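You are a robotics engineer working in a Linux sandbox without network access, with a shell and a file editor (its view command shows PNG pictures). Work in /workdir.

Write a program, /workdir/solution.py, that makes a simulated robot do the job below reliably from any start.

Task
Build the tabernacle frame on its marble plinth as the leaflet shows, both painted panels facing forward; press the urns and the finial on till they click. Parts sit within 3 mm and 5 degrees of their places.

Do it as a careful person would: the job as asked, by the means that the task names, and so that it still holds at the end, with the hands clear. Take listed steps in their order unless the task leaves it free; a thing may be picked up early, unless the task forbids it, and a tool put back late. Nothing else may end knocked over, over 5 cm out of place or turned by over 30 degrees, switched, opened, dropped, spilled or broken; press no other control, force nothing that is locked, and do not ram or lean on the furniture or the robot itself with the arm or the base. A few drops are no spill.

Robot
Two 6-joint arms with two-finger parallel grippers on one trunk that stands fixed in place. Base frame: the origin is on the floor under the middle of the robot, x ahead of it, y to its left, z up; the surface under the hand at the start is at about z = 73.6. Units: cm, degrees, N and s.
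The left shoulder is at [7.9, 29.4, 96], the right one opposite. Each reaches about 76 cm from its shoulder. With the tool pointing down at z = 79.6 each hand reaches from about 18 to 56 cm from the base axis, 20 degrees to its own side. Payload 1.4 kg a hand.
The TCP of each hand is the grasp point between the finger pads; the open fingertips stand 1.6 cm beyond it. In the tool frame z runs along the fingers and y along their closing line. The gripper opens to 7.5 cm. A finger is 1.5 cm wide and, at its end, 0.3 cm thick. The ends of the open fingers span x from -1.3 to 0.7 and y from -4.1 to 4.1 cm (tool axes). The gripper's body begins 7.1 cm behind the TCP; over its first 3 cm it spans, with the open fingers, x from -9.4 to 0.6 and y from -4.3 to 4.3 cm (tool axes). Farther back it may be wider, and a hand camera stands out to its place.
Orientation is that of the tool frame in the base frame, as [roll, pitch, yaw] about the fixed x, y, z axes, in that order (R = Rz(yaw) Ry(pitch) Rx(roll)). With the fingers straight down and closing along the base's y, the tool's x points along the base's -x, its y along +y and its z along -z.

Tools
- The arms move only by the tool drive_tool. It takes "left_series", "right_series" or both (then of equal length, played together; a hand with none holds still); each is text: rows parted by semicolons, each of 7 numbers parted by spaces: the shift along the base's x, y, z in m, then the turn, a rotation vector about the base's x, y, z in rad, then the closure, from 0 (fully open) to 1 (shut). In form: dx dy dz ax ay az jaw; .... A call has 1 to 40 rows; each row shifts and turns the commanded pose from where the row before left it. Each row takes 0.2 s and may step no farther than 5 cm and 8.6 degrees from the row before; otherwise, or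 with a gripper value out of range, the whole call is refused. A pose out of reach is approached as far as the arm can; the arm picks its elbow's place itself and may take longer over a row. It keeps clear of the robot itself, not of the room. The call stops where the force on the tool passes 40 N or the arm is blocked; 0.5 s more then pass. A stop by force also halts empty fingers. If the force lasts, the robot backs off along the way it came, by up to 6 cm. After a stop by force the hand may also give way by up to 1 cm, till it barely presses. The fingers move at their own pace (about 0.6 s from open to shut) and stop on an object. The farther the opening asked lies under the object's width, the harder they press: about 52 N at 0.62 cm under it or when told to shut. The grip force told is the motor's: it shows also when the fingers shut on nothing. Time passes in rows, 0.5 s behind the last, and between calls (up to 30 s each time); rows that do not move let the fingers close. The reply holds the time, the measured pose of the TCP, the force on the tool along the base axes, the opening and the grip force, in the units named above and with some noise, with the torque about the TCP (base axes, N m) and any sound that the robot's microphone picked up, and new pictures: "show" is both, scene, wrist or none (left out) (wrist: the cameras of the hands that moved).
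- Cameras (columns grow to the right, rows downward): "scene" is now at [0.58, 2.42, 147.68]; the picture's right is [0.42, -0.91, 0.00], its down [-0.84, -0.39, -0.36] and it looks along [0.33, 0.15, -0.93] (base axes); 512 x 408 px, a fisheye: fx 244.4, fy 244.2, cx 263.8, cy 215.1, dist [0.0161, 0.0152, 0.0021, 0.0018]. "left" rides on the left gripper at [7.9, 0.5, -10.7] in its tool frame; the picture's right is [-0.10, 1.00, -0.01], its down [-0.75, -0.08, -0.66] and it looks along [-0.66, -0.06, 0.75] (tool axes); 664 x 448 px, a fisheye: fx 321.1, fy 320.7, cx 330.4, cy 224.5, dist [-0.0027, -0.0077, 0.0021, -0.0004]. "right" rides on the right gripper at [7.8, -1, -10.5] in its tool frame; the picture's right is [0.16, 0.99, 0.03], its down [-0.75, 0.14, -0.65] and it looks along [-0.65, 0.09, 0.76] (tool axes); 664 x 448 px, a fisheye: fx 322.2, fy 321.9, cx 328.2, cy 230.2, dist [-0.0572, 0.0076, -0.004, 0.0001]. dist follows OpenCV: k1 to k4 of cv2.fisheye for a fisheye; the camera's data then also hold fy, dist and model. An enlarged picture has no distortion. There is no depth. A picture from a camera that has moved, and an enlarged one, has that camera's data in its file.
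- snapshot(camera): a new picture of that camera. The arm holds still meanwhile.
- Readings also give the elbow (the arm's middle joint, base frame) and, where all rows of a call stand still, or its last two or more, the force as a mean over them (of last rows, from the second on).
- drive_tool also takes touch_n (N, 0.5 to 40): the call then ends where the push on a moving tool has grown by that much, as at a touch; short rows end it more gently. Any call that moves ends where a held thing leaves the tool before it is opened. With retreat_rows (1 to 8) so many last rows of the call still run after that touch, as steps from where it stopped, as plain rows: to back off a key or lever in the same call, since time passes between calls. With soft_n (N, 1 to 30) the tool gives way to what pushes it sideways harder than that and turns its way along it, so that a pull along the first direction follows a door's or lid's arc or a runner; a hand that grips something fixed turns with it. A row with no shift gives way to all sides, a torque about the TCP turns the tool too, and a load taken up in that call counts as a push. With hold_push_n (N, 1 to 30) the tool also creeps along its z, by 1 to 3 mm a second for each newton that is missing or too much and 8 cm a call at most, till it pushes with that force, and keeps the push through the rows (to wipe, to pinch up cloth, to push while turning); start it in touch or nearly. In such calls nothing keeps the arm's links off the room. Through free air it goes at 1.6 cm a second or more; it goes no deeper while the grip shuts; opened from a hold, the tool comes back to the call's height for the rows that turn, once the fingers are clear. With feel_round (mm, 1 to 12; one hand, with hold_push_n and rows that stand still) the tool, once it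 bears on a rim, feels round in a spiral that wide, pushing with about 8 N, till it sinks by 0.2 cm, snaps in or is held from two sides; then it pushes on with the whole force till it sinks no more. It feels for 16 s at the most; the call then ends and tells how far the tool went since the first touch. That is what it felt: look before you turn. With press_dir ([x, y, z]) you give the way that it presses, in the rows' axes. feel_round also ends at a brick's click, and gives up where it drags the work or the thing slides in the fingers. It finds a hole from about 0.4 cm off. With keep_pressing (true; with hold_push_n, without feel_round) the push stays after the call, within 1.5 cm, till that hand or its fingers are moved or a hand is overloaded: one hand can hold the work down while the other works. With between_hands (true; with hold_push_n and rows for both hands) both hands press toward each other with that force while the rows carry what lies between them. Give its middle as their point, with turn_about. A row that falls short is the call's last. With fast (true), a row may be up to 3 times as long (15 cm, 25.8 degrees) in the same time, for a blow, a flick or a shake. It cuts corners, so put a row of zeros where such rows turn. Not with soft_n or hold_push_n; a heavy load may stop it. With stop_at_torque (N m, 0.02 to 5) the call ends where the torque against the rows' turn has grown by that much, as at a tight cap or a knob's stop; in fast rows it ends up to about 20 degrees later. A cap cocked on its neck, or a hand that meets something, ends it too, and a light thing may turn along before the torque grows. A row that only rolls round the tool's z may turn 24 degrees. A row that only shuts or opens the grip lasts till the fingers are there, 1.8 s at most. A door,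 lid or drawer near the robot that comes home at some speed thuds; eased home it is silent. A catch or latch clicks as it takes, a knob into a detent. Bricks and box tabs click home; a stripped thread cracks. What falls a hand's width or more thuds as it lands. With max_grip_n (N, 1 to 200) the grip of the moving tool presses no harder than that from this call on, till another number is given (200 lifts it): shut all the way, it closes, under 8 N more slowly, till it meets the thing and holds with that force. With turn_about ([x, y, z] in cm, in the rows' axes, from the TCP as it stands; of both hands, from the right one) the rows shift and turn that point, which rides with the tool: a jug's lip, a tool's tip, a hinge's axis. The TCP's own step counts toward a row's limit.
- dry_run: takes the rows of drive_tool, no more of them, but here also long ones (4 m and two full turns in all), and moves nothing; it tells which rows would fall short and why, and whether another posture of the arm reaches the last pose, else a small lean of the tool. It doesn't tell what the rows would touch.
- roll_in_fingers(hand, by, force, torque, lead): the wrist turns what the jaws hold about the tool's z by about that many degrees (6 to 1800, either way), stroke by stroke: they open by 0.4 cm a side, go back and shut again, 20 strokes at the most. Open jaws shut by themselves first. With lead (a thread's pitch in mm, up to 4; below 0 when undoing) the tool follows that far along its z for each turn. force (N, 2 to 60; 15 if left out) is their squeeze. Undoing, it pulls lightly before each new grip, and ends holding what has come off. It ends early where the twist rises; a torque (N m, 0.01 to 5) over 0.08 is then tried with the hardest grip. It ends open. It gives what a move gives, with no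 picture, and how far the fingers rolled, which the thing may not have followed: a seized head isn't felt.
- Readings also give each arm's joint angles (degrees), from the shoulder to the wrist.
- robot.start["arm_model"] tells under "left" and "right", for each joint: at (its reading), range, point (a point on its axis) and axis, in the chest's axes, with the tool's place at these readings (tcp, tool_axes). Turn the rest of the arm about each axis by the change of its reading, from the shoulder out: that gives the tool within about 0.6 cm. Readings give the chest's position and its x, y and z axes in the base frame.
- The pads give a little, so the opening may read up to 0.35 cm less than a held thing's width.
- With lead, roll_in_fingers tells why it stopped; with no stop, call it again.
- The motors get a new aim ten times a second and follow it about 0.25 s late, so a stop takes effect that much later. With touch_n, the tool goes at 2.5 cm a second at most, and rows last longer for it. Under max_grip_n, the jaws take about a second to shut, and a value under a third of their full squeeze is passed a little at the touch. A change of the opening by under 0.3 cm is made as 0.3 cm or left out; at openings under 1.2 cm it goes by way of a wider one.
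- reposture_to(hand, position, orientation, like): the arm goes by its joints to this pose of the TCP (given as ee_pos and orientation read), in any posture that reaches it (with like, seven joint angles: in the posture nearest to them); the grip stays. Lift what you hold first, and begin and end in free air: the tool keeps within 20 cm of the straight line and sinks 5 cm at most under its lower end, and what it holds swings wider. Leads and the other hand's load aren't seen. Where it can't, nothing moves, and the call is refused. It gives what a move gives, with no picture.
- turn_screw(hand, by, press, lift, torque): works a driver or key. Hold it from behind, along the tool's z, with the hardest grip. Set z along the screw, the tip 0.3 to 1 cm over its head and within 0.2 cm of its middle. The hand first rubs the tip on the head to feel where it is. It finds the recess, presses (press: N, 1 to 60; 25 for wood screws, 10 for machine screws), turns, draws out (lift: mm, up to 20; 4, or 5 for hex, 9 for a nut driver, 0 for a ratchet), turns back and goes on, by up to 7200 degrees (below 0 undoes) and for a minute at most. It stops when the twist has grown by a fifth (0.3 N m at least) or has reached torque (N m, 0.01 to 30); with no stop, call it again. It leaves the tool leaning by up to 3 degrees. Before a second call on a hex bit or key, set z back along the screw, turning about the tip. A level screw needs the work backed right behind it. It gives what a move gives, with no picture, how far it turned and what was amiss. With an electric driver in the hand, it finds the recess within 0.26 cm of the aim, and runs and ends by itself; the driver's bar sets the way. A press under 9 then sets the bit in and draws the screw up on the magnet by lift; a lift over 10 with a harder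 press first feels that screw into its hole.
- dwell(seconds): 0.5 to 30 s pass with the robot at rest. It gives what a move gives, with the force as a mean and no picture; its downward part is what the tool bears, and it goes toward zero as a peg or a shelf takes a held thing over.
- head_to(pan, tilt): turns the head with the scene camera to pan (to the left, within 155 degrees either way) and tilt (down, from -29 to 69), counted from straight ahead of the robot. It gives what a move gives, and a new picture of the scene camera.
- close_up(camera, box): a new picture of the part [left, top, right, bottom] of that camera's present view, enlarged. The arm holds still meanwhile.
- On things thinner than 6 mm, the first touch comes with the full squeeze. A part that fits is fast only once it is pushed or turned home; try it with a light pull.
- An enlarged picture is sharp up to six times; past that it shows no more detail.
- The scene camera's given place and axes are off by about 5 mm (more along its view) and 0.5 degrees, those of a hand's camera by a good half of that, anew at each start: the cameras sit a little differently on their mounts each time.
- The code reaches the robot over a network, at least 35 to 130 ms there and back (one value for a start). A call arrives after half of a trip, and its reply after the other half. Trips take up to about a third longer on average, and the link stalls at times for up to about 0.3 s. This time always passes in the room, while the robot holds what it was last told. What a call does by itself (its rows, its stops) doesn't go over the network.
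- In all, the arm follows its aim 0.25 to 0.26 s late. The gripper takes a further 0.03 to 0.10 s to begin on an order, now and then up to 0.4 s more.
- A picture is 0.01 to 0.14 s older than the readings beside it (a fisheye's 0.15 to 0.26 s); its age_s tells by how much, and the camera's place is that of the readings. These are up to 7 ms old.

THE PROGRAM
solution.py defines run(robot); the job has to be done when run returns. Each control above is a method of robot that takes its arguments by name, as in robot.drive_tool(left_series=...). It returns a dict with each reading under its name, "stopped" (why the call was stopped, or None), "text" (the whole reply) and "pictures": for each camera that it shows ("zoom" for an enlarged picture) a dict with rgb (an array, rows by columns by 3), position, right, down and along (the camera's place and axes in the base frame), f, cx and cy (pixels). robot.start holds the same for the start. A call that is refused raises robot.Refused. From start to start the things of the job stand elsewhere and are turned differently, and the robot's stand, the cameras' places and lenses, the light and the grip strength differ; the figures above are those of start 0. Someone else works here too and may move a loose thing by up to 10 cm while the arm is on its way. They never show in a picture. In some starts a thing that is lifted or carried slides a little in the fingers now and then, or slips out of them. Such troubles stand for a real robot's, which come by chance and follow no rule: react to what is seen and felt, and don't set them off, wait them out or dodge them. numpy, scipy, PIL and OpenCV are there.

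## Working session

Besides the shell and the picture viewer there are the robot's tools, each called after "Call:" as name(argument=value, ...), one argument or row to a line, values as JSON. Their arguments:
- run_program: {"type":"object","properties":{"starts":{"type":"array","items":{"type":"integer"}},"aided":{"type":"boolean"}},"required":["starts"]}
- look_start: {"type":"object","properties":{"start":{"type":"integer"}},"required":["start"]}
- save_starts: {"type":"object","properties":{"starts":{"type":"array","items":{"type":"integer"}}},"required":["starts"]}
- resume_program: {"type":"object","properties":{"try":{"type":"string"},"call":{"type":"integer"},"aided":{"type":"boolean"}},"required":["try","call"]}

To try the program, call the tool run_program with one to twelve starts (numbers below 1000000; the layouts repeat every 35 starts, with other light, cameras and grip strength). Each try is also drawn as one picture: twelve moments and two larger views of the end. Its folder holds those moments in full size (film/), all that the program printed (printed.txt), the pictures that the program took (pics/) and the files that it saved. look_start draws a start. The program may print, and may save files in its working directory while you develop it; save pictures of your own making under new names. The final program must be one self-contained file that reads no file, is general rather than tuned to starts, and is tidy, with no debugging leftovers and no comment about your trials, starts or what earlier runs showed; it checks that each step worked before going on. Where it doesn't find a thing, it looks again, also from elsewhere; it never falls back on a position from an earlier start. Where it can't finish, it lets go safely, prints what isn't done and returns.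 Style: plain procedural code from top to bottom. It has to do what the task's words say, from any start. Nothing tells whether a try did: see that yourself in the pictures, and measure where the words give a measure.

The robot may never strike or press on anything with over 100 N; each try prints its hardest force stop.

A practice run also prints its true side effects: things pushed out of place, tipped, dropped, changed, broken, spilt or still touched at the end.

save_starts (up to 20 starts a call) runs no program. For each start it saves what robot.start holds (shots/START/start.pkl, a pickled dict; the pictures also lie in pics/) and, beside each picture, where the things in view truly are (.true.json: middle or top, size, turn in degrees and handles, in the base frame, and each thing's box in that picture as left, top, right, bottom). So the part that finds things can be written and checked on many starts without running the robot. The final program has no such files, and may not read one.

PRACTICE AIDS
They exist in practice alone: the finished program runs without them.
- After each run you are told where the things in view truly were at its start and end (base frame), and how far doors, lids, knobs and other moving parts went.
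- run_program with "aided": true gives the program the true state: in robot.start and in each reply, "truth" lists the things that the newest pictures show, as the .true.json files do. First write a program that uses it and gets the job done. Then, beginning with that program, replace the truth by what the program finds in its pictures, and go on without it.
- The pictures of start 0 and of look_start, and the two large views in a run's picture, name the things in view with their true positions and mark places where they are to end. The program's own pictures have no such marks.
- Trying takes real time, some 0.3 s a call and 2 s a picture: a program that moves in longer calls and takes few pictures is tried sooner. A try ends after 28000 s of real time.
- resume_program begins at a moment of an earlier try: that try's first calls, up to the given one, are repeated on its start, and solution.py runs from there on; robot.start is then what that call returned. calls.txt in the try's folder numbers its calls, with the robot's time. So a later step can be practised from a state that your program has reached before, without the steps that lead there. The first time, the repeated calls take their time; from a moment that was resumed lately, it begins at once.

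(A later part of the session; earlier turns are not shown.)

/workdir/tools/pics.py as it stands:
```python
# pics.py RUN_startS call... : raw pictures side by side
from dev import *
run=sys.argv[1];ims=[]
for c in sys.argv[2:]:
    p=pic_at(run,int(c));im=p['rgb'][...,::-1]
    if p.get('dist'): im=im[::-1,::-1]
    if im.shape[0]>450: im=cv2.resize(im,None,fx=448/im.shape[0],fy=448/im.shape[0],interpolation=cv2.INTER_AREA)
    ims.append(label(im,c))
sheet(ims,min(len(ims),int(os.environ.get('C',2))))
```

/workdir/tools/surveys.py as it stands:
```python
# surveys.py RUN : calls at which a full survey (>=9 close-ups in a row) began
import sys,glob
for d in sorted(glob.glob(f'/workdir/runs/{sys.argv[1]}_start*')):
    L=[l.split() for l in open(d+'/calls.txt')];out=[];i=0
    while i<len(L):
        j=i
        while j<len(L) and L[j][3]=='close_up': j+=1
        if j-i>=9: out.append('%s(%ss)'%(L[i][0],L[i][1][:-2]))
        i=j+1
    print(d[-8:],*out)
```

Call:
run_program(
  starts=[221,222,223,224,225,226,227],
)

```text
start 221: the program ran to its end; ended at 2258 s after 1046 calls; force stops 0; side effects: none; picture: runs/075_start221/film.png
truly, at the start (base frame, cm): marble plinth middle [38.5, 30.2, 75.8], turned -167.0 degrees; blue pedestal middle [52.7, 7.7, 76.7], turned 173.0 degrees; column base middle [37.5, 9.6, 75.5], turned -108.0 degrees; red column middle [45.9, -1.2, 80.0], turned 15.0 degrees; column capital middle [56.2, -18.1, 75.1], turned -88.0 degrees; blue pedestal middle [35.7, -5.1, 76.7], turned -72.0 degrees; column base middle [50.7, -13.6, 75.5], turned -89.0 degrees; red column middle [46.0, -7.9, 80.0], turned -147.0 degrees; blue apron panel middle [52.5, 26.2, 76.0], turned 96.0 degrees; gilt sill middle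 [22.3, 51.9, 74.9], turned -99.0 degrees; landscape panel middle [56.4, -5.8, 80.7], turned 96.0 degrees; blue frieze middle [33.5, 49.9, 76.3], turned -80.0 degrees; gilt cornice middle [44.2, 52.6, 75.2], turned 95.0 degrees; gilt pediment middle [54.3, 55.1, 76.5], turned -107.0 degrees; gilt urn middle [42.9, 12.4, 75.4], turned -65.0 degrees; gilt urn middle [28.1, 1.5, 75.4], turned -13.0 degrees
truly, at the end (base frame, cm): marble plinth middle [38.5, 30.2, 75.8], turned -167.0 degrees; blue pedestal middle [31.4, 28.5, 78.7], turned 103.0 degrees; column base middle [45.7, 31.9, 81.6], turned 62.0 degrees; red column middle [45.7, 31.9, 87.6], turned 18.0 degrees; blue pedestal middle [45.7, 31.9, 78.7], turned 13.0 degrees; column base middle [31.4, 28.5, 81.6], turned -59.0 degrees; red column middle [31.5, 28.5, 87.6], turned -106.0 degrees; column capital middle [31.5, 28.5, 91.7], turned -166.0 degrees; gilt sill middle [38.5, 30.2, 79.8], turned -167.0 degrees; landscape panel middle [38.6, 30.2, 86.0], turned -167.0 degrees; blue frieze middle [38.7, 30.2, 94.4], turned -167.0 degrees; gilt cornice middle [38.7, 30.2, 95.5], turned 13.0 degrees; gilt pediment middle [38.7, 30.3, 97.8], turned -167.0 degrees; gilt urn middle [30.8, 28.3, 97.3], turned -137.0 degrees; gilt urn middle [46.6, 32.1, 97.3], turned 149.0 degrees; red finial middle [38.7, 30.3, 100.6], turned -103.0 degrees
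Setback: the pedestal is not in sight
Setback: the pedestal is not in sight
Setback: the pedestal is not in sight
Setback: the pedestal is not in sight
Setback: the pedestal is not in sight
Setback: the pedestal is not in sight
Setback: the pedestal is not in sight
Setback: the pedestal is not in sight
Setback: the pedestal is not in sight
Setback: the pedestal is not in sight
Setback: the pedestal is not in sight
Not done: the pedestal is not in place

start 222: the program ran to its end; ended at 1475 s after 618 calls; force stops 0; side effects: none; picture: runs/075_start222/film.png
truly, at the start (base frame, cm): marble plinth middle [43.3, -8.3, 76.1], turned -103.0 degrees; blue pedestal middle [50.8, -22.2, 76.9], turned -120.0 degrees; column base middle [47.5, -29.1, 75.7], turned 31.0 degrees; red column middle [45.5, -35.8, 80.0], turned -24.0 degrees; column capital middle [33.7, -45.8, 75.3], turned 149.0 degrees; blue pedestal middle [21.7, -34.0, 76.4], turned -91.0 degrees; column base middle [55.4, -37.7, 75.7], turned -161.0 degrees; red column middle [44.8, -39.5, 80.0], turned 51.0 degrees; column capital middle [45.1, -48.5, 75.3], turned -2.0 degrees; blue apron panel middle [54.7, -10.3, 76.2], turned 83.0 degrees; gilt sill middle [30.6, -0.9, 75.1], turned -97.0 degrees; landscape panel middle [51.6, -42.1, 80.7], turned 4.0 degrees; blue frieze middle [41.5, 19.0, 76.5], turned 68.0 degrees; gilt cornice middle [50.8, 18.2, 75.4], turned 78.0 degrees; gilt pediment middle [35.2, 24.3, 76.7], turned -121.0 degrees; gilt urn middle [31.5, -25.6, 75.6], turned 169.0 degrees
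truly, at the end (base frame, cm): marble plinth middle [43.3, -8.3, 76.1], turned -103.0 degrees; red column middle [45.0, -1.5, 87.2], turned -74.0 degrees; column capital middle [33.7, -45.8, 75.3], turned 149.0 degrees; blue pedestal middle [41.7, -15.0, 78.8], turned -13.0 degrees; column base middle [41.8, -15.1, 81.5], turned -90.0 degrees; red column middle [41.8, -15.1, 87.2], turned 87.0 degrees; column capital middle [45.1, -48.5, 75.3], turned -2.0 degrees; gilt sill middle [43.4, -8.3, 79.8], turned -103.0 degrees; landscape panel middle [34.7, -2.3, 77.8], turned 117.0 degrees; blue frieze middle [41.5, 19.0, 76.5], turned 68.0 degrees; gilt cornice middle [50.8, 18.2, 75.4], turned 78.0 degrees; gilt pediment middle [35.2, 24.3, 76.7], turned -121.0 degrees; gilt urn middle [31.5, -25.6, 75.6], turned 169.0 degrees; gilt urn middle [54.1, -48.8, 75.6], turned 126.0 degrees; red finial middle [36.4, 0.1, 75.5], turned 66.0 degrees
Setback: the landscape did not stay where it was put
Setback: the painted side of the landscape is not clear
Setback: the painted side of the landscape is not clear
Setback: the landscape is not in sight
Setback: the painted side of the landscape is not clear
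Setback: the landscape is not in sight
Setback: the painted side of the landscape is not clear
Setback: the painted side of the landscape is not clear
Setback: the landscape is not in sight
Setback: the painted side of the landscape is not clear
Setback: the landscape is not in sight
Not done: the landscape is not in place; the capital is not in place; the capital is not in place; the frieze is not in place; the cornice is not in place; the pediment is not in place; the finial is not in place; the urn is not in place; the urn is not in place

start 223: the program ran to its end; ended at 1410 s after 767 calls; force stops 0; side effects: none; picture: runs/075_start223/film.png
truly, at the start (base frame, cm): marble plinth middle [43.1, 8.9, 77.1], turned 2.0 degrees; blue pedestal middle [35.9, -8.9, 77.9], turned -98.0 degrees; column base middle [71.3, -15.6, 76.7], turned 70.0 degrees; red column middle [55.8, -16.4, 81.1], turned 102.0 degrees; column capital middle [53.0, 20.0, 76.3], turned 13.0 degrees; blue pedestal middle [49.0, -40.1, 77.9], turned 68.0 degrees; column base middle [37.5, -4.1, 76.7], turned 10.0 degrees; red column middle [56.9, -25.0, 81.1], turned 118.0 degrees; column capital middle [49.0, -7.4, 76.3], turned -127.0 degrees; blue apron panel middle [60.8, 7.5, 77.2], turned 94.0 degrees; gilt sill middle [50.8, 34.8, 76.1], turned -88.0 degrees; landscape panel middle [64.7, -21.8, 81.8], turned 1.0 degrees; blue frieze middle [42.9, 34.5, 77.5], turned 89.0 degrees; gilt cornice middle [35.4, 26.4, 76.4], turned -89.0 degrees; gilt pediment middle [62.4, 40.0, 77.7], turned 49.0 degrees; gilt urn middle [58.6, -2.9, 76.6], turned -45.0 degrees
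truly, at the end (base frame, cm): marble plinth middle [43.1, 8.9, 77.1], turned 2.0 degrees; column base middle [36.0, 8.7, 82.7], turned 93.0 degrees; red column middle [36.0, 8.7, 88.6], turned -174.0 degrees; gilt sill middle [43.2, 8.9, 80.9], turned 2.0 degrees; landscape panel middle [43.2, 8.9, 87.0], turned -178.0 degrees; gilt cornice middle [43.2, 8.9, 96.3], turned 2.0 degrees; gilt pediment middle [43.3, 8.9, 98.5], turned 2.0 degrees; gilt urn middle [35.3, 8.6, 98.1], turned 153.0 degrees; gilt urn middle [51.2, 9.1, 98.1], turned -134.0 degrees; red finial middle [43.3, 8.9, 101.3], turned 78.0 degrees
Setback: the left arm was stopped in row 9 (left hand): the held thing left the tool; the commanded pose is now the measured one
The frame is built.

start 224: the program ran to its end; ended at 1393 s after 709 calls; force stops 0; side effects: none; picture: runs/075_start224/film.png
truly, at the start (base frame, cm): marble plinth middle [41.8, 19.5, 76.7], turned -50.0 degrees; blue pedestal middle [35.4, 35.4, 77.6], turned 94.0 degrees; column base middle [28.5, 21.6, 76.4], turned 40.0 degrees; red column middle [47.2, 0.6, 80.8], turned 126.0 degrees; column capital middle [41.7, -21.7, 75.9], turned 72.0 degrees; blue pedestal middle [32.8, -10.5, 77.6], turned -126.0 degrees; column base middle [32.4, -21.6, 76.4], turned 96.0 degrees; red column middle [47.6, -5.0, 80.8], turned 71.0 degrees; column capital middle [34.2, 6.8, 75.9], turned -61.0 degrees; blue apron panel middle [55.0, 25.8, 76.9], turned 92.0 degrees; gilt sill middle [32.5, 51.6, 75.7], turned 90.0 degrees; landscape panel middle [57.7, -6.5, 81.5], turned 147.0 degrees; blue frieze middle [38.5, 54.1, 77.1], turned 88.0 degrees; gilt cornice middle [46.7, 53.4, 76.0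], turned 86.0 degrees; gilt pediment middle [57.4, 58.2, 77.3], turned 120.0 degrees; gilt urn middle [46.3, 5.6, 76.3], turned 79.0 degrees
truly, at the end (base frame, cm): marble plinth middle [41.8, 19.5, 76.7], turned -50.0 degrees; column base middle [37.3, 25.1, 82.3], turned 42.0 degrees; red column middle [37.3, 25.1, 88.3], turned 143.0 degrees; red column middle [46.5, 13.9, 88.3], turned 53.0 degrees; gilt sill middle [41.9, 19.5, 80.5], turned -51.0 degrees; landscape panel middle [41.8, 19.5, 86.7], turned -51.0 degrees; blue frieze middle [41.9, 19.5, 95.0], turned -51.0 degrees; gilt cornice middle [41.8, 19.5, 96.0], turned -51.0 degrees; gilt pediment middle [41.9, 19.5, 98.3], turned 129.0 degrees; gilt urn middle [46.9, 13.3, 97.8], turned 159.0 degrees; gilt urn middle [36.8, 25.7, 97.8], turned -93.0 degrees; red finial middle [41.9, 19.5, 101.0], turned -22.0 degrees
The frame is built.

start 225: the program ran to its end; ended at 1198 s after 717 calls; force stops 0; side effects: none; picture: runs/075_start225/film.png
truly, at the start (base frame, cm): marble plinth middle [43.2, 15.2, 76.3], turned -31.0 degrees; blue pedestal middle [39.8, -12.2, 77.1], turned -176.0 degrees; column base middle [60.6, -3.2, 75.9], turned -53.0 degrees; red column middle [56.3, -14.4, 80.3], turned 113.0 degrees; column capital middle [62.2, -31.2, 75.5], turned -178.0 degrees; blue pedestal middle [48.6, 1.9, 77.1], turned -66.0 degrees; column base middle [41.3, -0.7, 75.9], turned -46.0 degrees; red column middle [54.3, -23.1, 80.3], turned 119.0 degrees; column capital middle [34.8, -34.0, 75.5], turned 138.0 degrees; blue apron panel middle [63.3, 9.6, 76.4], turned 90.0 degrees; gilt sill middle [58.6, 34.8, 75.3], turned 108.0 degrees; landscape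 panel middle [63.0, -22.6, 80.9], turned 156.0 degrees; blue frieze middle [49.2, 34.7, 76.7], turned 100.0 degrees; gilt cornice middle [38.4, 46.9, 75.6], turned -73.0 degrees; gilt pediment middle [70.6, 38.1, 76.9], turned -151.0 degrees; gilt urn middle [35.8, -17.2, 75.9], turned -13.0 degrees
truly, at the end (base frame, cm): marble plinth middle [43.2, 15.2, 76.3], turned -31.0 degrees; red column middle [37.2, 18.9, 87.7], turned 154.0 degrees; column capital middle [37.2, 18.9, 91.6], turned -121.0 degrees; column base middle [37.1, 18.9, 81.8], turned 12.0 degrees; red column middle [49.3, 11.5, 87.7], turned 144.0 degrees; gilt sill middle [43.2, 15.1, 80.0], turned -31.0 degrees; landscape panel middle [43.2, 15.1, 86.1], turned -32.0 degrees; blue frieze middle [43.2, 15.2, 94.3], turned -32.0 degrees; gilt cornice middle [43.3, 15.1, 95.3], turned 148.0 degrees; gilt pediment middle [43.3, 15.2, 97.5], turned 148.0 degrees; gilt urn middle [35.8, -17.2, 75.9], turned -13.0 degrees; gilt urn middle [45.2, -13.5, 75.8], turned 84.0 degrees; red finial middle [75.1, -18.9, 75.7], turned 49.0 degrees
Setback: the left arm was stopped in row 7 (left hand): the held thing left the tool; the commanded pose is now the measured one
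Setback: the fingers missed the finial
Setback: no hand can bring the finial to its seat
Setback: no hand can bring the finial to its seat
Setback: no hand can bring the finial to its seat
Setback: no hand can bring the finial to its seat
Setback: no hand can bring the finial to its seat
Setback: no hand can bring the finial to its seat
Setback: no hand can bring the finial to its seat
Setback: no hand can bring the finial to its seat
Setback: no hand can bring the finial to its seat
Setback: no hand can bring the finial to its seat
Not done: the finial is not in place; the urn is not in place; the urn is not in place

start 226: the program ran to its end; ended at 1393 s after 692 calls; force stops 0; side effects: none; picture: runs/075_start226/film.png
truly, at the start (base frame, cm): marble plinth middle [38.6, 3.8, 76.8], turned 83.0 degrees; blue pedestal middle [44.3, -31.3, 77.7], turned 46.0 degrees; column base middle [24.8, 5.9, 76.4], turned 76.0 degrees; red column middle [47.9, -16.1, 81.0], turned -128.0 degrees; column capital middle [48.3, -10.3, 76.0], turned 153.0 degrees; blue pedestal middle [33.0, -41.2, 77.7], turned 177.0 degrees; column base middle [28.3, -29.5, 76.4], turned 172.0 degrees; red column middle [48.3, -26.5, 81.0], turned 119.0 degrees; column capital middle [30.5, -4.9, 76.0], turned -81.0 degrees; blue apron panel middle [52.4, 10.3, 76.9], turned 124.0 degrees; gilt sill middle [27.6, 32.4, 75.8], turned 93.0 degrees; landscape panel middle [55.0, -21.9, 81.7], turned 145.0 degrees; blue frieze middle [34.3, 38.0, 77.2], turned 105.0 degrees; gilt cornice middle [42.2, 38.3, 76.1], turned 102.0 degrees; gilt pediment middle [49.1, 37.9, 77.4], turned -91.0 degrees; gilt urn middle [32.1, -19.6, 76.4], turned -129.0 degrees
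truly, at the end (base frame, cm): marble plinth middle [38.6, 3.8, 76.8], turned 83.0 degrees; column base middle [39.6, 11.2, 82.6], turned -163.0 degrees; red column middle [37.6, -3.7, 88.7], turned 41.0 degrees; column base middle [37.6, -3.6, 82.6], turned 91.0 degrees; red column middle [39.6, 11.2, 88.7], turned -165.0 degrees; gilt sill middle [38.6, 3.8, 80.7], turned 82.0 degrees; landscape panel middle [38.6, 3.7, 87.1], turned -98.0 degrees; blue frieze middle [38.7, 3.8, 95.7], turned 83.0 degrees; gilt cornice middle [38.6, 3.8, 96.7], turned 83.0 degrees; gilt pediment middle [38.7, 3.7, 99.1], turned 83.0 degrees; gilt urn middle [39.7, 12.0, 98.6], turned 114.0 degrees; gilt urn middle [37.6, -4.4, 98.6], turned -67.0 degrees; red finial middle [38.7, 3.7, 101.9], turned -85.0 degrees
The frame is built.

start 227: the program ran to its end; ended at 1584 s after 838 calls; force stops 0; side effects: none; picture: runs/075_start227/film.png
truly, at the start (base frame, cm): marble plinth middle [46.4, -1.3, 76.5], turned -64.0 degrees; blue pedestal middle [32.2, -34.1, 77.4], turned 23.0 degrees; column base middle [54.6, -40.4, 76.1], turned -53.0 degrees; red column middle [49.8, -22.4, 80.7], turned -108.0 degrees; column capital middle [40.9, -38.9, 75.7], turned 83.0 degrees; blue pedestal middle [64.5, -22.9, 77.4], turned 85.0 degrees; column base middle [55.7, 16.8, 76.1], turned 28.0 degrees; red column middle [48.8, -28.7, 80.7], turned 19.0 degrees; column capital middle [48.9, -17.9, 75.7], turned -37.0 degrees; blue apron panel middle [58.0, 2.2, 76.6], turned 72.0 degrees; gilt sill middle [36.2, 35.1, 75.5], turned -91.0 degrees; landscape panel middle [59.0, -30.1, 81.4], turned 47.0 degrees; blue frieze middle [64.0, 38.1, 76.9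], turned -46.0 degrees; gilt cornice middle [31.9, 5.1, 75.8], turned -85.0 degrees; gilt pediment middle [48.6, 40.1, 77.1], turned -85.0 degrees; gilt urn middle [40.7, -30.0, 76.1], turned -172.0 degrees
truly, at the end (base frame, cm): marble plinth middle [46.4, -1.3, 76.5], turned -64.0 degrees; blue pedestal middle [43.1, 5.4, 79.3], turned -64.0 degrees; column base middle [49.7, -7.9, 82.2], turned -48.0 degrees; red column middle [49.8, -8.0, 88.4], turned -87.0 degrees; column capital middle [43.2, 5.4, 92.5], turned 118.0 degrees; column base middle [43.2, 5.4, 82.2], turned -143.0 degrees; red column middle [43.2, 5.3, 88.4], turned -16.0 degrees; gilt sill middle [46.5, -1.3, 80.4], turned 116.0 degrees; landscape panel middle [46.4, -1.3, 86.7], turned -64.0 degrees; blue frieze middle [46.5, -1.3, 95.3], turned -63.0 degrees; gilt cornice middle [46.5, -1.4, 96.3], turned -63.0 degrees; gilt pediment middle [46.5, -1.4, 98.7], turned 116.0 degrees; gilt urn middle [50.2, -8.7, 98.2], turned -138.0 degrees; gilt urn middle [42.9, 6.0, 98.2], turned 70.0 degrees; red finial middle [46.5, -1.4, 101.5], turned -107.0 degrees
Setback: the grip on the pedestal no longer suits its seat
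Setback: the fingers missed the capital
The frame is built.
```

```bash
cd /workdir; python tools/surveys.py 075; cat src/82_stock.py src/70_look.py
```

```text
start221 4(11s) 42(132s) 218(447s) 270(538s) 757(1428s) 784(1512s) 811(1594s) 838(1678s) 863(1732s) 889(1795s) 913(1852s) 938(1924s) 965(1998s) 993(2083s) 1020(2169s)
start222 4(11s) 42(140s) 235(500s) 271(560s) 361(722s) 389(811s) 418(906s) 444(981s) 471(1059s) 496(1130s) 524(1217s) 551(1293s) 575(1359s) 594(1404s)
start223 4(11s) 204(444s) 291(600s) 526(989s) 759(1409s)
start224 4(11s) 193(423s) 234(488s) 701(1392s)
start225 4(11s) 250(519s) 283(566s) 535(1032s) 628(1183s)
start226 4(11s) 234(520s) 273(575s) 684(1392s)
start227 4(11s) 192(440s) 297(621s) 335(678s) 516(1008s) 830(1583s)

# ---------------------------------------------------------------- keeping track of the parts

CLOSE_FIT = (0.3, 0.2, 0.15, 0.1, 0.06, 0.04)
ROUGH_LEVEL = 74.5


def frame_parts(world):
    return [part for part in world['parts'] if 'seat' in part]


def the_plinth(world):
    """The plinth, with its front taken to be the long side that is nearer to the robot."""
    for plinth in loose_parts(world, 'plinth'):
        plinth['seat'] = ('plinth', 0, 0, 0)
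        if plinth['pose'][:3, 1] @ world['rearward'] < 0:
            plinth['pose'] = plinth['pose'] @ turn(180 * Z)
        world['rearward'] = plinth['pose'][:3, 1]
    return next(part for part in world['parts'] if part['kind'] == 'plinth')


def seat_pose(world, seat):
    return the_plinth(world)['pose'] @ shift(world['scale'] * (seat[1] * X + seat[2] * Z))


def see_frame(world, view, things, spreads=CLOSE_FIT[2:]):
    """Refit what is built so far as one; tells whether the view bears it out."""
    frame = frame_parts(world)
    free = freedom(frame, middle_of(the_plinth(world)), [spreads[0], spreads[0], 0.001], [0.01, 0.01, 4 * spreads[0]])
    fit([view], frame, things, [free], spreads)
    matched, shown = agreement([view], frame, things)
    return matched > 0.5 or shown < 100


def still_there(world, view, part):
    """Refit a loose part, widely only where that fits clearly better; tells whether the view bears it out."""
    before, tried = part['pose'], []
    for doubt, handicap in ((0.2, 0), (1, 0.1)):
        part['pose'] = before
        fit([view], [part], blockers(world), [resting_freedom(world, part, doubt)], CLOSE_FIT)
        matched, shown = agreement([view], [part], blockers(world))
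        tried.append((matched - handicap, shown, part['pose']))
    matched, shown, part['pose'] = best(tried)
    if likeness(world, [view], part, without(blockers(world), part)) > 0.4 or (matched > 0.75 and shown > 15):
        return True
    part['pose'] = before
    return False


def forget(world, part):
    world['parts'], world['ghosts'] = without(world['parts'], part), world['ghosts'] + [part]


def forget_gone(world, view, parts):
    """Forget those of the parts that a view shows not to be there, but keep clear of their places for a while."""
    for part in sorted(parts, key=lambda part: length(middle_of(part) - eye_of(view))):
        matched, shown = agreement([view], [part], blockers(world))
        if shown > 25 and matched < 0.55 and not still_there(world, view, part):
            forget(world, part)


def follow_mat(world, view):
    """Should the mat have slid, move all that is on it along."""
    mat, things = world['mat'], blockers(world)
    trial = dict(mat)
    fit([view], [trial], without(things, mat), [freedom([trial], mat['pose'][:3, 3], [3, 3, 0.001], [0.001, 0.001, 4])],
        np.geomspace(2.5, 0.05, 14))
    if agreement([view], [trial], without(things, mat))[0] > agreement([view], [mat], without(things, mat))[0] + 0.1:
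        move_along(world['parts'] + [mat, world['racks'], world['easel']], trial['pose'] @ inverse(mat['pose']))


def take_stock(world):
    """With the arms out of the way, forget the parts that are not where they were, and find them anew."""
    for arm in world['arms']:
        park(world, arm)
    view = survey(world, world['mat']['pose'][2, 3])
    follow_mat(world, view)
    frame = sorted(frame_parts(world), key=lambda part: part['seat'][2])
    if frame and not see_frame(world, view, blockers(world), CLOSE_FIT):
        for reach, yaws in ((12, range(-90, 90, 4)), (2, range(-4, 5))):
            slide_into_line(view, frame, without(blockers(world), *frame), reach, yaws)
        see_frame(world, view, blockers(world), CLOSE_FIT)
    forget_gone(world, view, world['parts'])
    world['parts'], world['ghosts'] = loose_parts(world) if 'plinth' in missing_kinds(world) else world['parts'], []
    find_parts(world, view)
    search(world, view)


def search(world, view):
    """Look with the hands for missing parts, first where the scene camera cannot see."""
    spots = moved(world['mat']['pose'], world['scale'] * np.mgrid[-52:53:2, -26:17:2, 1:2].reshape(3, -1).T)
    spots = spots[gaps(table(spots, 0), world['parts'] + world['fixtures'], 2) > 1]
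    wanted = np.ones(len(spots))
    wanted[visible(view, spots, blockers(world))] = 0.02
    for _ in range(6):
        if not missing_kinds(world):
            break
        together = cdist(spots, spots) < 7
        group = np.flatnonzero(together[(together @ wanted).argmax()])
        group = group[wanted[group] > wanted[group].max() / 2]

        def slant(joints, eyes):
            return angle(eyes - spots[group].mean(0), Z) / 20 + world['chance'].uniform(0, 1, len(eyes))

        options = [(*viewpoint(world, arm, spots[group], (24, 32), slant, 3), arm) for arm in world['arms']]
        _, joints, arm = min(options, key=lambda option: option[0])
        wanted[group] *= 0.5
        if joints is not None:
            park(world, other_arm(world, arm))
            travel(world, arm, joints)
            view = look(world, arm)
            find_parts(world, view)
            wanted[visible(view, spots, blockers(world))] *= 0.3


def painted_side(world, view, panel):
    """Above 0 where a view bears out which side of a panel is painted, below 0 where it shows the reverse."""
    paint_maps(world, view)
    votes = 0
    for sense in (1, -1):
        trial = dict(panel, pose=panel['pose'] @ turn(90 * (1 - sense) * Z))
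        points, paints = seen_skin(view, trial, blockers(world))
        yellowness = sample(view['tones'], project(view, points[paints != GOLD]))[:, 2] - view['camera']['grey'][1]
        votes += sense * np.clip((0.12 - yellowness) / 0.2, -1, 1).sum()
    return votes


def check_face(world, panel):
    """Look at a panel's face to be sure which side is painted."""
    spot = moved(panel['pose'], 0.85 * panel['shape']['size'][2] * Z)
    points = spot + np.outer((-3, 0, 3), panel['pose'][:3, 0])

    def slant(joints, eyes):
        return world['chance'].uniform(0, 1, len(eyes)) + 8 * (1 - np.abs(unit(eyes - spot) @ panel['pose'][:3, 1]))

    options = [(*viewpoint(world, arm, points, (22, 30), slant, 3, [panel]), arm) for arm in world['arms']]
    _, joints, arm = min(options, key=lambda option: option[0])
    if joints is not None:
        park(world, other_arm(world, arm))
        travel(world, arm, joints)
        view = look(world, arm)
        votes = painted_side(world, view, panel)
        panel['pose'] = panel['pose'] @ turn(180 * (votes < 0) * Z)
        panel['faced'] = abs(votes) > 15 and still_there(world, view, panel)
    if not panel.get('faced'):
        raise Setback('the painted side of the %s is not clear' % panel['kind'])


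def get_bearings(world, pan):
    """With the arms raised, find the mat and the parts, and learn the arms' errors."""
    robot = world['robot']
    picture = robot.head_to(pan=pan, tilt=62)['pictures']['scene']
    world['parts'], world['scene'] = [], {'pose': camera_pose(picture), 'grey': np.zeros(2, np.float32)}
    world['overview'] = make_view(picture, world['scene'])
    view = survey(world, ROUGH_LEVEL)
    if not find_mat(world, view, ROUGH_LEVEL):
        raise Setback('the mat is not in sight')
    find_parts(world, view)
    for arm in world['arms']:
        arm['sightings'] = []
        locate_hand(world, arm, robot.start['pictures'][arm['name']])
        try:
            learn_arm(world, arm)
        finally:
            park(world, arm)
    learn_scale(world)
    eye = world['arms'][0]['mount'][:3, 3]
    world['grips'] = {kind: grips(kind, world['shapes'][kind], world['scale'], eye) for kind in PINCHES}

# ---------------------------------------------------------------- looking

DOWN = turn(180 * Y)
ATTITUDES = np.array([turn(-tilt * Y) @ turn(swing * X) @ DOWN @ turn(roll * Z) for tilt in range(-15, 91, 15)
                      for swing in range(-50, 51, 25) for roll in range(-100, 101, 25)])


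def enlarged(world, name, view, points, least=20):
    """A picture of the square that holds these points in a camera's view."""
    pixels = project(view, points)
    half = min(max(np.ptp(pixels, axis=0).max() / 2, least), view['size'].min() / 2 - 1)
    centre = np.clip((pixels.min(0) + pixels.max(0)) / 2, half, view['size'] - half)
    box = [int(v) for v in (*(centre - half), *(centre + half))]
    return world['robot'].close_up(camera=name, box=box)['pictures']['zoom']


def survey(world, level):
    """The whole work top, in enlarged pictures of the scene camera."""
    spots = [(30, y) for y in (58, 29, 4, -20, -45)] + [(66, y) for y in (56, 23, -8, -40)]
    tiles = [enlarged(world, 'scene', world['overview'], [(*spot, level)], 55) for spot in spots]
    return make_view(mosaic(tiles), world['scene'], robot_balls(world))


def landmarks(world, *ignored):
    return without(world['parts'] + [world['mat'], world['racks']], *ignored, *(arm['held'] for arm in world['arms']))


def screens(world, arm):
    """What hides things from a hand's camera; the held part is taken wider, lest its edges pass for theirs."""
    return [dict(thing, halo=0.2) if thing is arm['held'] else thing for thing in blockers(world)]


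def without_fingers(balls):
    return balls[balls[:, 3] > FINGER[:, 3].max()]


def glance(world, part, things):
    """An enlarged view of a part from the scene camera, in a list that is empty if the part is hidden."""
    camera, balls, middle = dict(world['scene']), without_fingers(robot_balls(world)), middle_of(part)
    if seen_contour(dict(world['overview'], balls=balls), part, things)[2].sum() < 20:
        return []
    around = middle + (part['shape']['radius'] + 3) * compass(4) @ camera['pose'][:3, :3].T
    view = make_view(mosaic([enlarged(world, 'scene', world['overview'], around, 35)], 1200), camera, balls)
    fit([view], landmarks(world, part), things, [freedom([camera], middle, 0.1, 0.1)], (0.15, 0.1, 0.07, 0.04))
    return [view]


def locate_hand(world, arm, picture, ignored=()):
    """Find where a hand's camera truly was, from the known things in its picture, and learn from that."""
    arm['trim'] = np.eye(4)
    joints = solve_joints(arm, camera_pose(picture) @ inverse(arm['mount']))[0]
    expected = true_links(arm, joints)[-1] @ true_mount(arm)
    camera = {'grey': arm['grey']}
    view, own_balls = make_view(picture, camera), arm_balls(arm, joints, arm['width'])
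    targets, things = landmarks(world, *ignored), screens(world, arm)

    def put_camera(at):
        camera['pose'] = at
        view['balls'] = np.vstack([placed_balls(at @ inverse(expected), own_balls),
                                   present_balls(other_arm(world, arm))])

    least_doubt, tried = max(1.2 * 0.6 ** len(arm['sightings']), 0.2), [(0.55, expected, np.eye(6))]
    for doubt, swings in ((least_doubt, (9, 3) if least_doubt > 0.2 else ()), (0.6, ()), (0.8, (5, 2))):
        put_camera(expected)
        for degrees in swings:
            swing_into_line(view, targets, things, degrees * doubt)
            put_camera(camera['pose'])
        free = freedom([camera], eye_of(view), 1.5 * doubt, 3 * doubt)
        spreads = np.geomspace(1.5 * doubt, 0.05, 10 if doubt > 0.2 else 6)
        certainty = inverse(fit([view], targets, things, [free], spreads)) - 0.999 * np.eye(6)
        noise = 4 * free['basis'] @ inverse(certainty) @ free['basis'].T
        matched, shown = agreement([view], targets, things)
        tried.append((matched * (shown > 100) - 0.03 * (doubt != least_doubt), camera['pose'], noise))
        if best(tried)[0] > 0.72:
            break
    view['matched'], seen, noise = best(tried)
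    model_noise = np.diag(np.repeat([0.6, 0.016], 3) * least_doubt) ** 2
    belief = model_noise @ inverse(model_noise + noise)
    step = belief @ np.append((seen - expected)[:3, 3], np.radians(turn_between(expected, seen)))
    put_camera(shift(step[:3]) @ turn(np.degrees(step[3:]), expected[:3, 3]) @ expected)
    view['play'] = np.linalg.cholesky(belief @ noise)
    if seen is not expected:
        weight = inverse(np.linalg.cholesky(noise + np.diag(np.repeat([0.04, 0.0015], 3) ** 2)))
        arm['sightings'].append({'pose': seen, 'joints': joints, 'weight': weight})
        calibrate(arm)
    return view


def camera_freedom(view, *riders):
    """The play that is left in the pose of a hand's camera."""
    return {'members': [view['camera'], *riders], 'centre': eye_of(view), 'basis': view['play']}


def look(world, arm, ignored=()):
    """A view from a hand; afterwards the hand's pose agrees with it."""
    picture = world['robot'].snapshot(camera=arm['name'])['pictures'][arm['name']]
    view = locate_hand(world, arm, picture, ignored)
    arm['read'] = camera_pose(picture) @ inverse(arm['mount'])
    arm['joints'] = solve_joints(arm, arm['read'])[0]
    trim_to(arm, view['camera'])
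    return view


def trim_to(arm, camera):
    arm['trim'] = camera['pose'] @ inverse(tool_pose(arm) @ true_mount(arm)) @ arm['trim']
    carry_along(arm)


def viewpoint(world, arm, points, distances, cost, margin=2.0, ignored=()):
    """The cheapest joint angles from which the hand's camera shows the points, with that cost."""
    centre, mount = points.mean(0), true_mount(arm)
    tools = shift(centre) @ turn(heading(centre - arm['foot']) * Z) @ ATTITUDES
    tools = np.vstack([tools @ shift(-moved(mount, far * unit(Z - 0.3 * Y))) for far in distances])
    joints, room = joints_for(arm, tools)
    usable = (room > 8) & (wrist_reach(arm, joints) > 10)
    joints, eyes = joints[usable], (tools[usable] @ mount)[:, :3, 3]
    costs, found = cost(joints, eyes), [(np.inf, None)]
    for k in np.argsort(costs):
        if costs[k] > found[-1][0]:
            break
        balls = np.vstack([arm_balls(arm, joints[k], arm['width']), present_balls(other_arm(world, arm))])
        total = costs[k] + 10 * hidden(eyes[k], points, without(blockers(world), *ignored), balls).mean()
        if total < found[-1][0] and clearance(world, arm, joints[[k]], margin + 1) > margin:
            found.append((total, joints[k]))
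    return found[-1]


def learn_arm(world, arm):
    """Look at the parts from several unlike postures, to learn how the arm differs from its readings."""
    for _ in range(12):
        if len(arm['sightings']) >= 7:
            return
        middles = np.array([middle_of(part) for part in world['parts']])
        known = np.array([s['joints'] for s in arm['sightings']] + [arm['joints']])
        step = 45 + 20 * len(arm['sightings'])

        def novelty(joints, eyes):
            return np.abs(cdist(joints * [2, 1, 1, 1, 1, 0.6], known * [2, 1, 1, 1, 1, 0.6]).min(1) - step) / 10

        spots = moved(world['mat']['pose'], [(x, -10, 3) for x in (-28, -10, 10, 28)])
        spots = [spot for spot in spots if (length(middles - spot) < 22).sum() > 2]
        _, joints = min((viewpoint(world, arm, spot[None], (26, 33, 40), novelty, 3.5) for spot in spots),
                        key=lambda entry: entry[0])
        if joints is None:
            break
        travel(world, arm, joints, 3.5)
        look(world, arm)
    raise Setback('the %s hand cannot find its bearings' % arm['name'])


def learn_scale(world):
    """The pictures leave the size of the world open; the arms' known lengths settle it."""
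    eye = world['scene']['pose'][:3, 3]

    def misses(values):
        grown = [[dict(s, pose=shift(values[0] * (s['pose'][:3, 3] - eye)) @ s['pose']) for s in arm['sightings']]
                 for arm in world['arms']]
        return np.concatenate([values[:1] / 0.02, *map(misfits, world['arms'], values[1:].reshape(2, -1), grown)])

    for arm in world['arms']:
        arm['trim'] = np.eye(4)
    guess = np.concatenate([[0], *(arm['errors'] for arm in world['arms'])])
    rescale(world, 1 + least_squares(misses, guess, x_scale='jac', ftol=1e-4).x[0])
    for arm in world['arms']:
        calibrate(arm)
```

View /workdir/runs/075_start222/film.png

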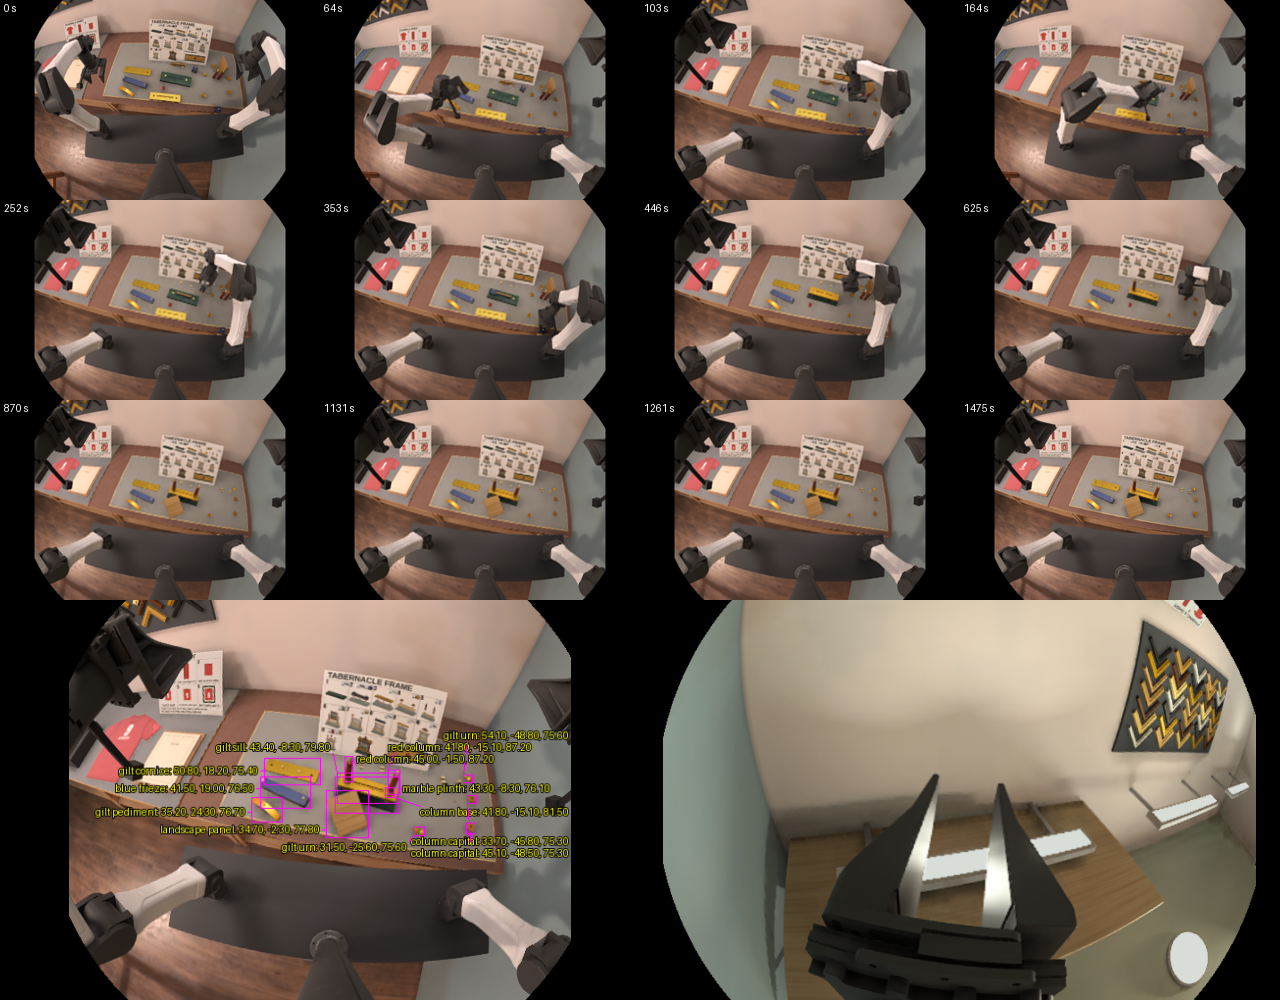

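```bash
cd /workdir/tools && sed -n '325,362p' ../runs/075_start222/calls.txt | awk '{printf "%s:%s(%s) ",$1,substr($4,1,2),$2}'; echo; C=4 python pics.py 075_start222 $(sed -n '330,360p' ../runs/075_start222/calls.txt | awk '$4!="drive_tool"{printf "%s ",$1}')
```

```text
325:dr(641.3) 326:sn(641.4) 327:dr(643.9) 328:dr(645.3) 329:dr(646.5) 330:dr(647.7) 331:dr(650.7) 332:sn(650.8) 333:cl(651.1) 334:dr(661.0) 335:dr(668.4) 336:sn(668.5) 337:dr(678.0) 338:sn(678.0) 339:dr(680.5) 340:sn(680.6) 341:dr(682.2) 342:dr(683.6) 343:dr(685.0) 344:dr(686.4) 345:dr(688.4) 346:dr(689.5) 347:sn(689.6) 348:cl(689.9) 349:dr(700.0) 350:dr(703.4) 351:sn(703.5) 352:cl(703.7) 353:dr(705.9) 354:dr(707.9) 355:dr(709.3) 356:dr(710.5) 357:dr(711.9) 358:dr(714.9) 359:sn(715.0) 360:dr(722.7) 361:cl(722.8) 362:cl(722.9) 
```

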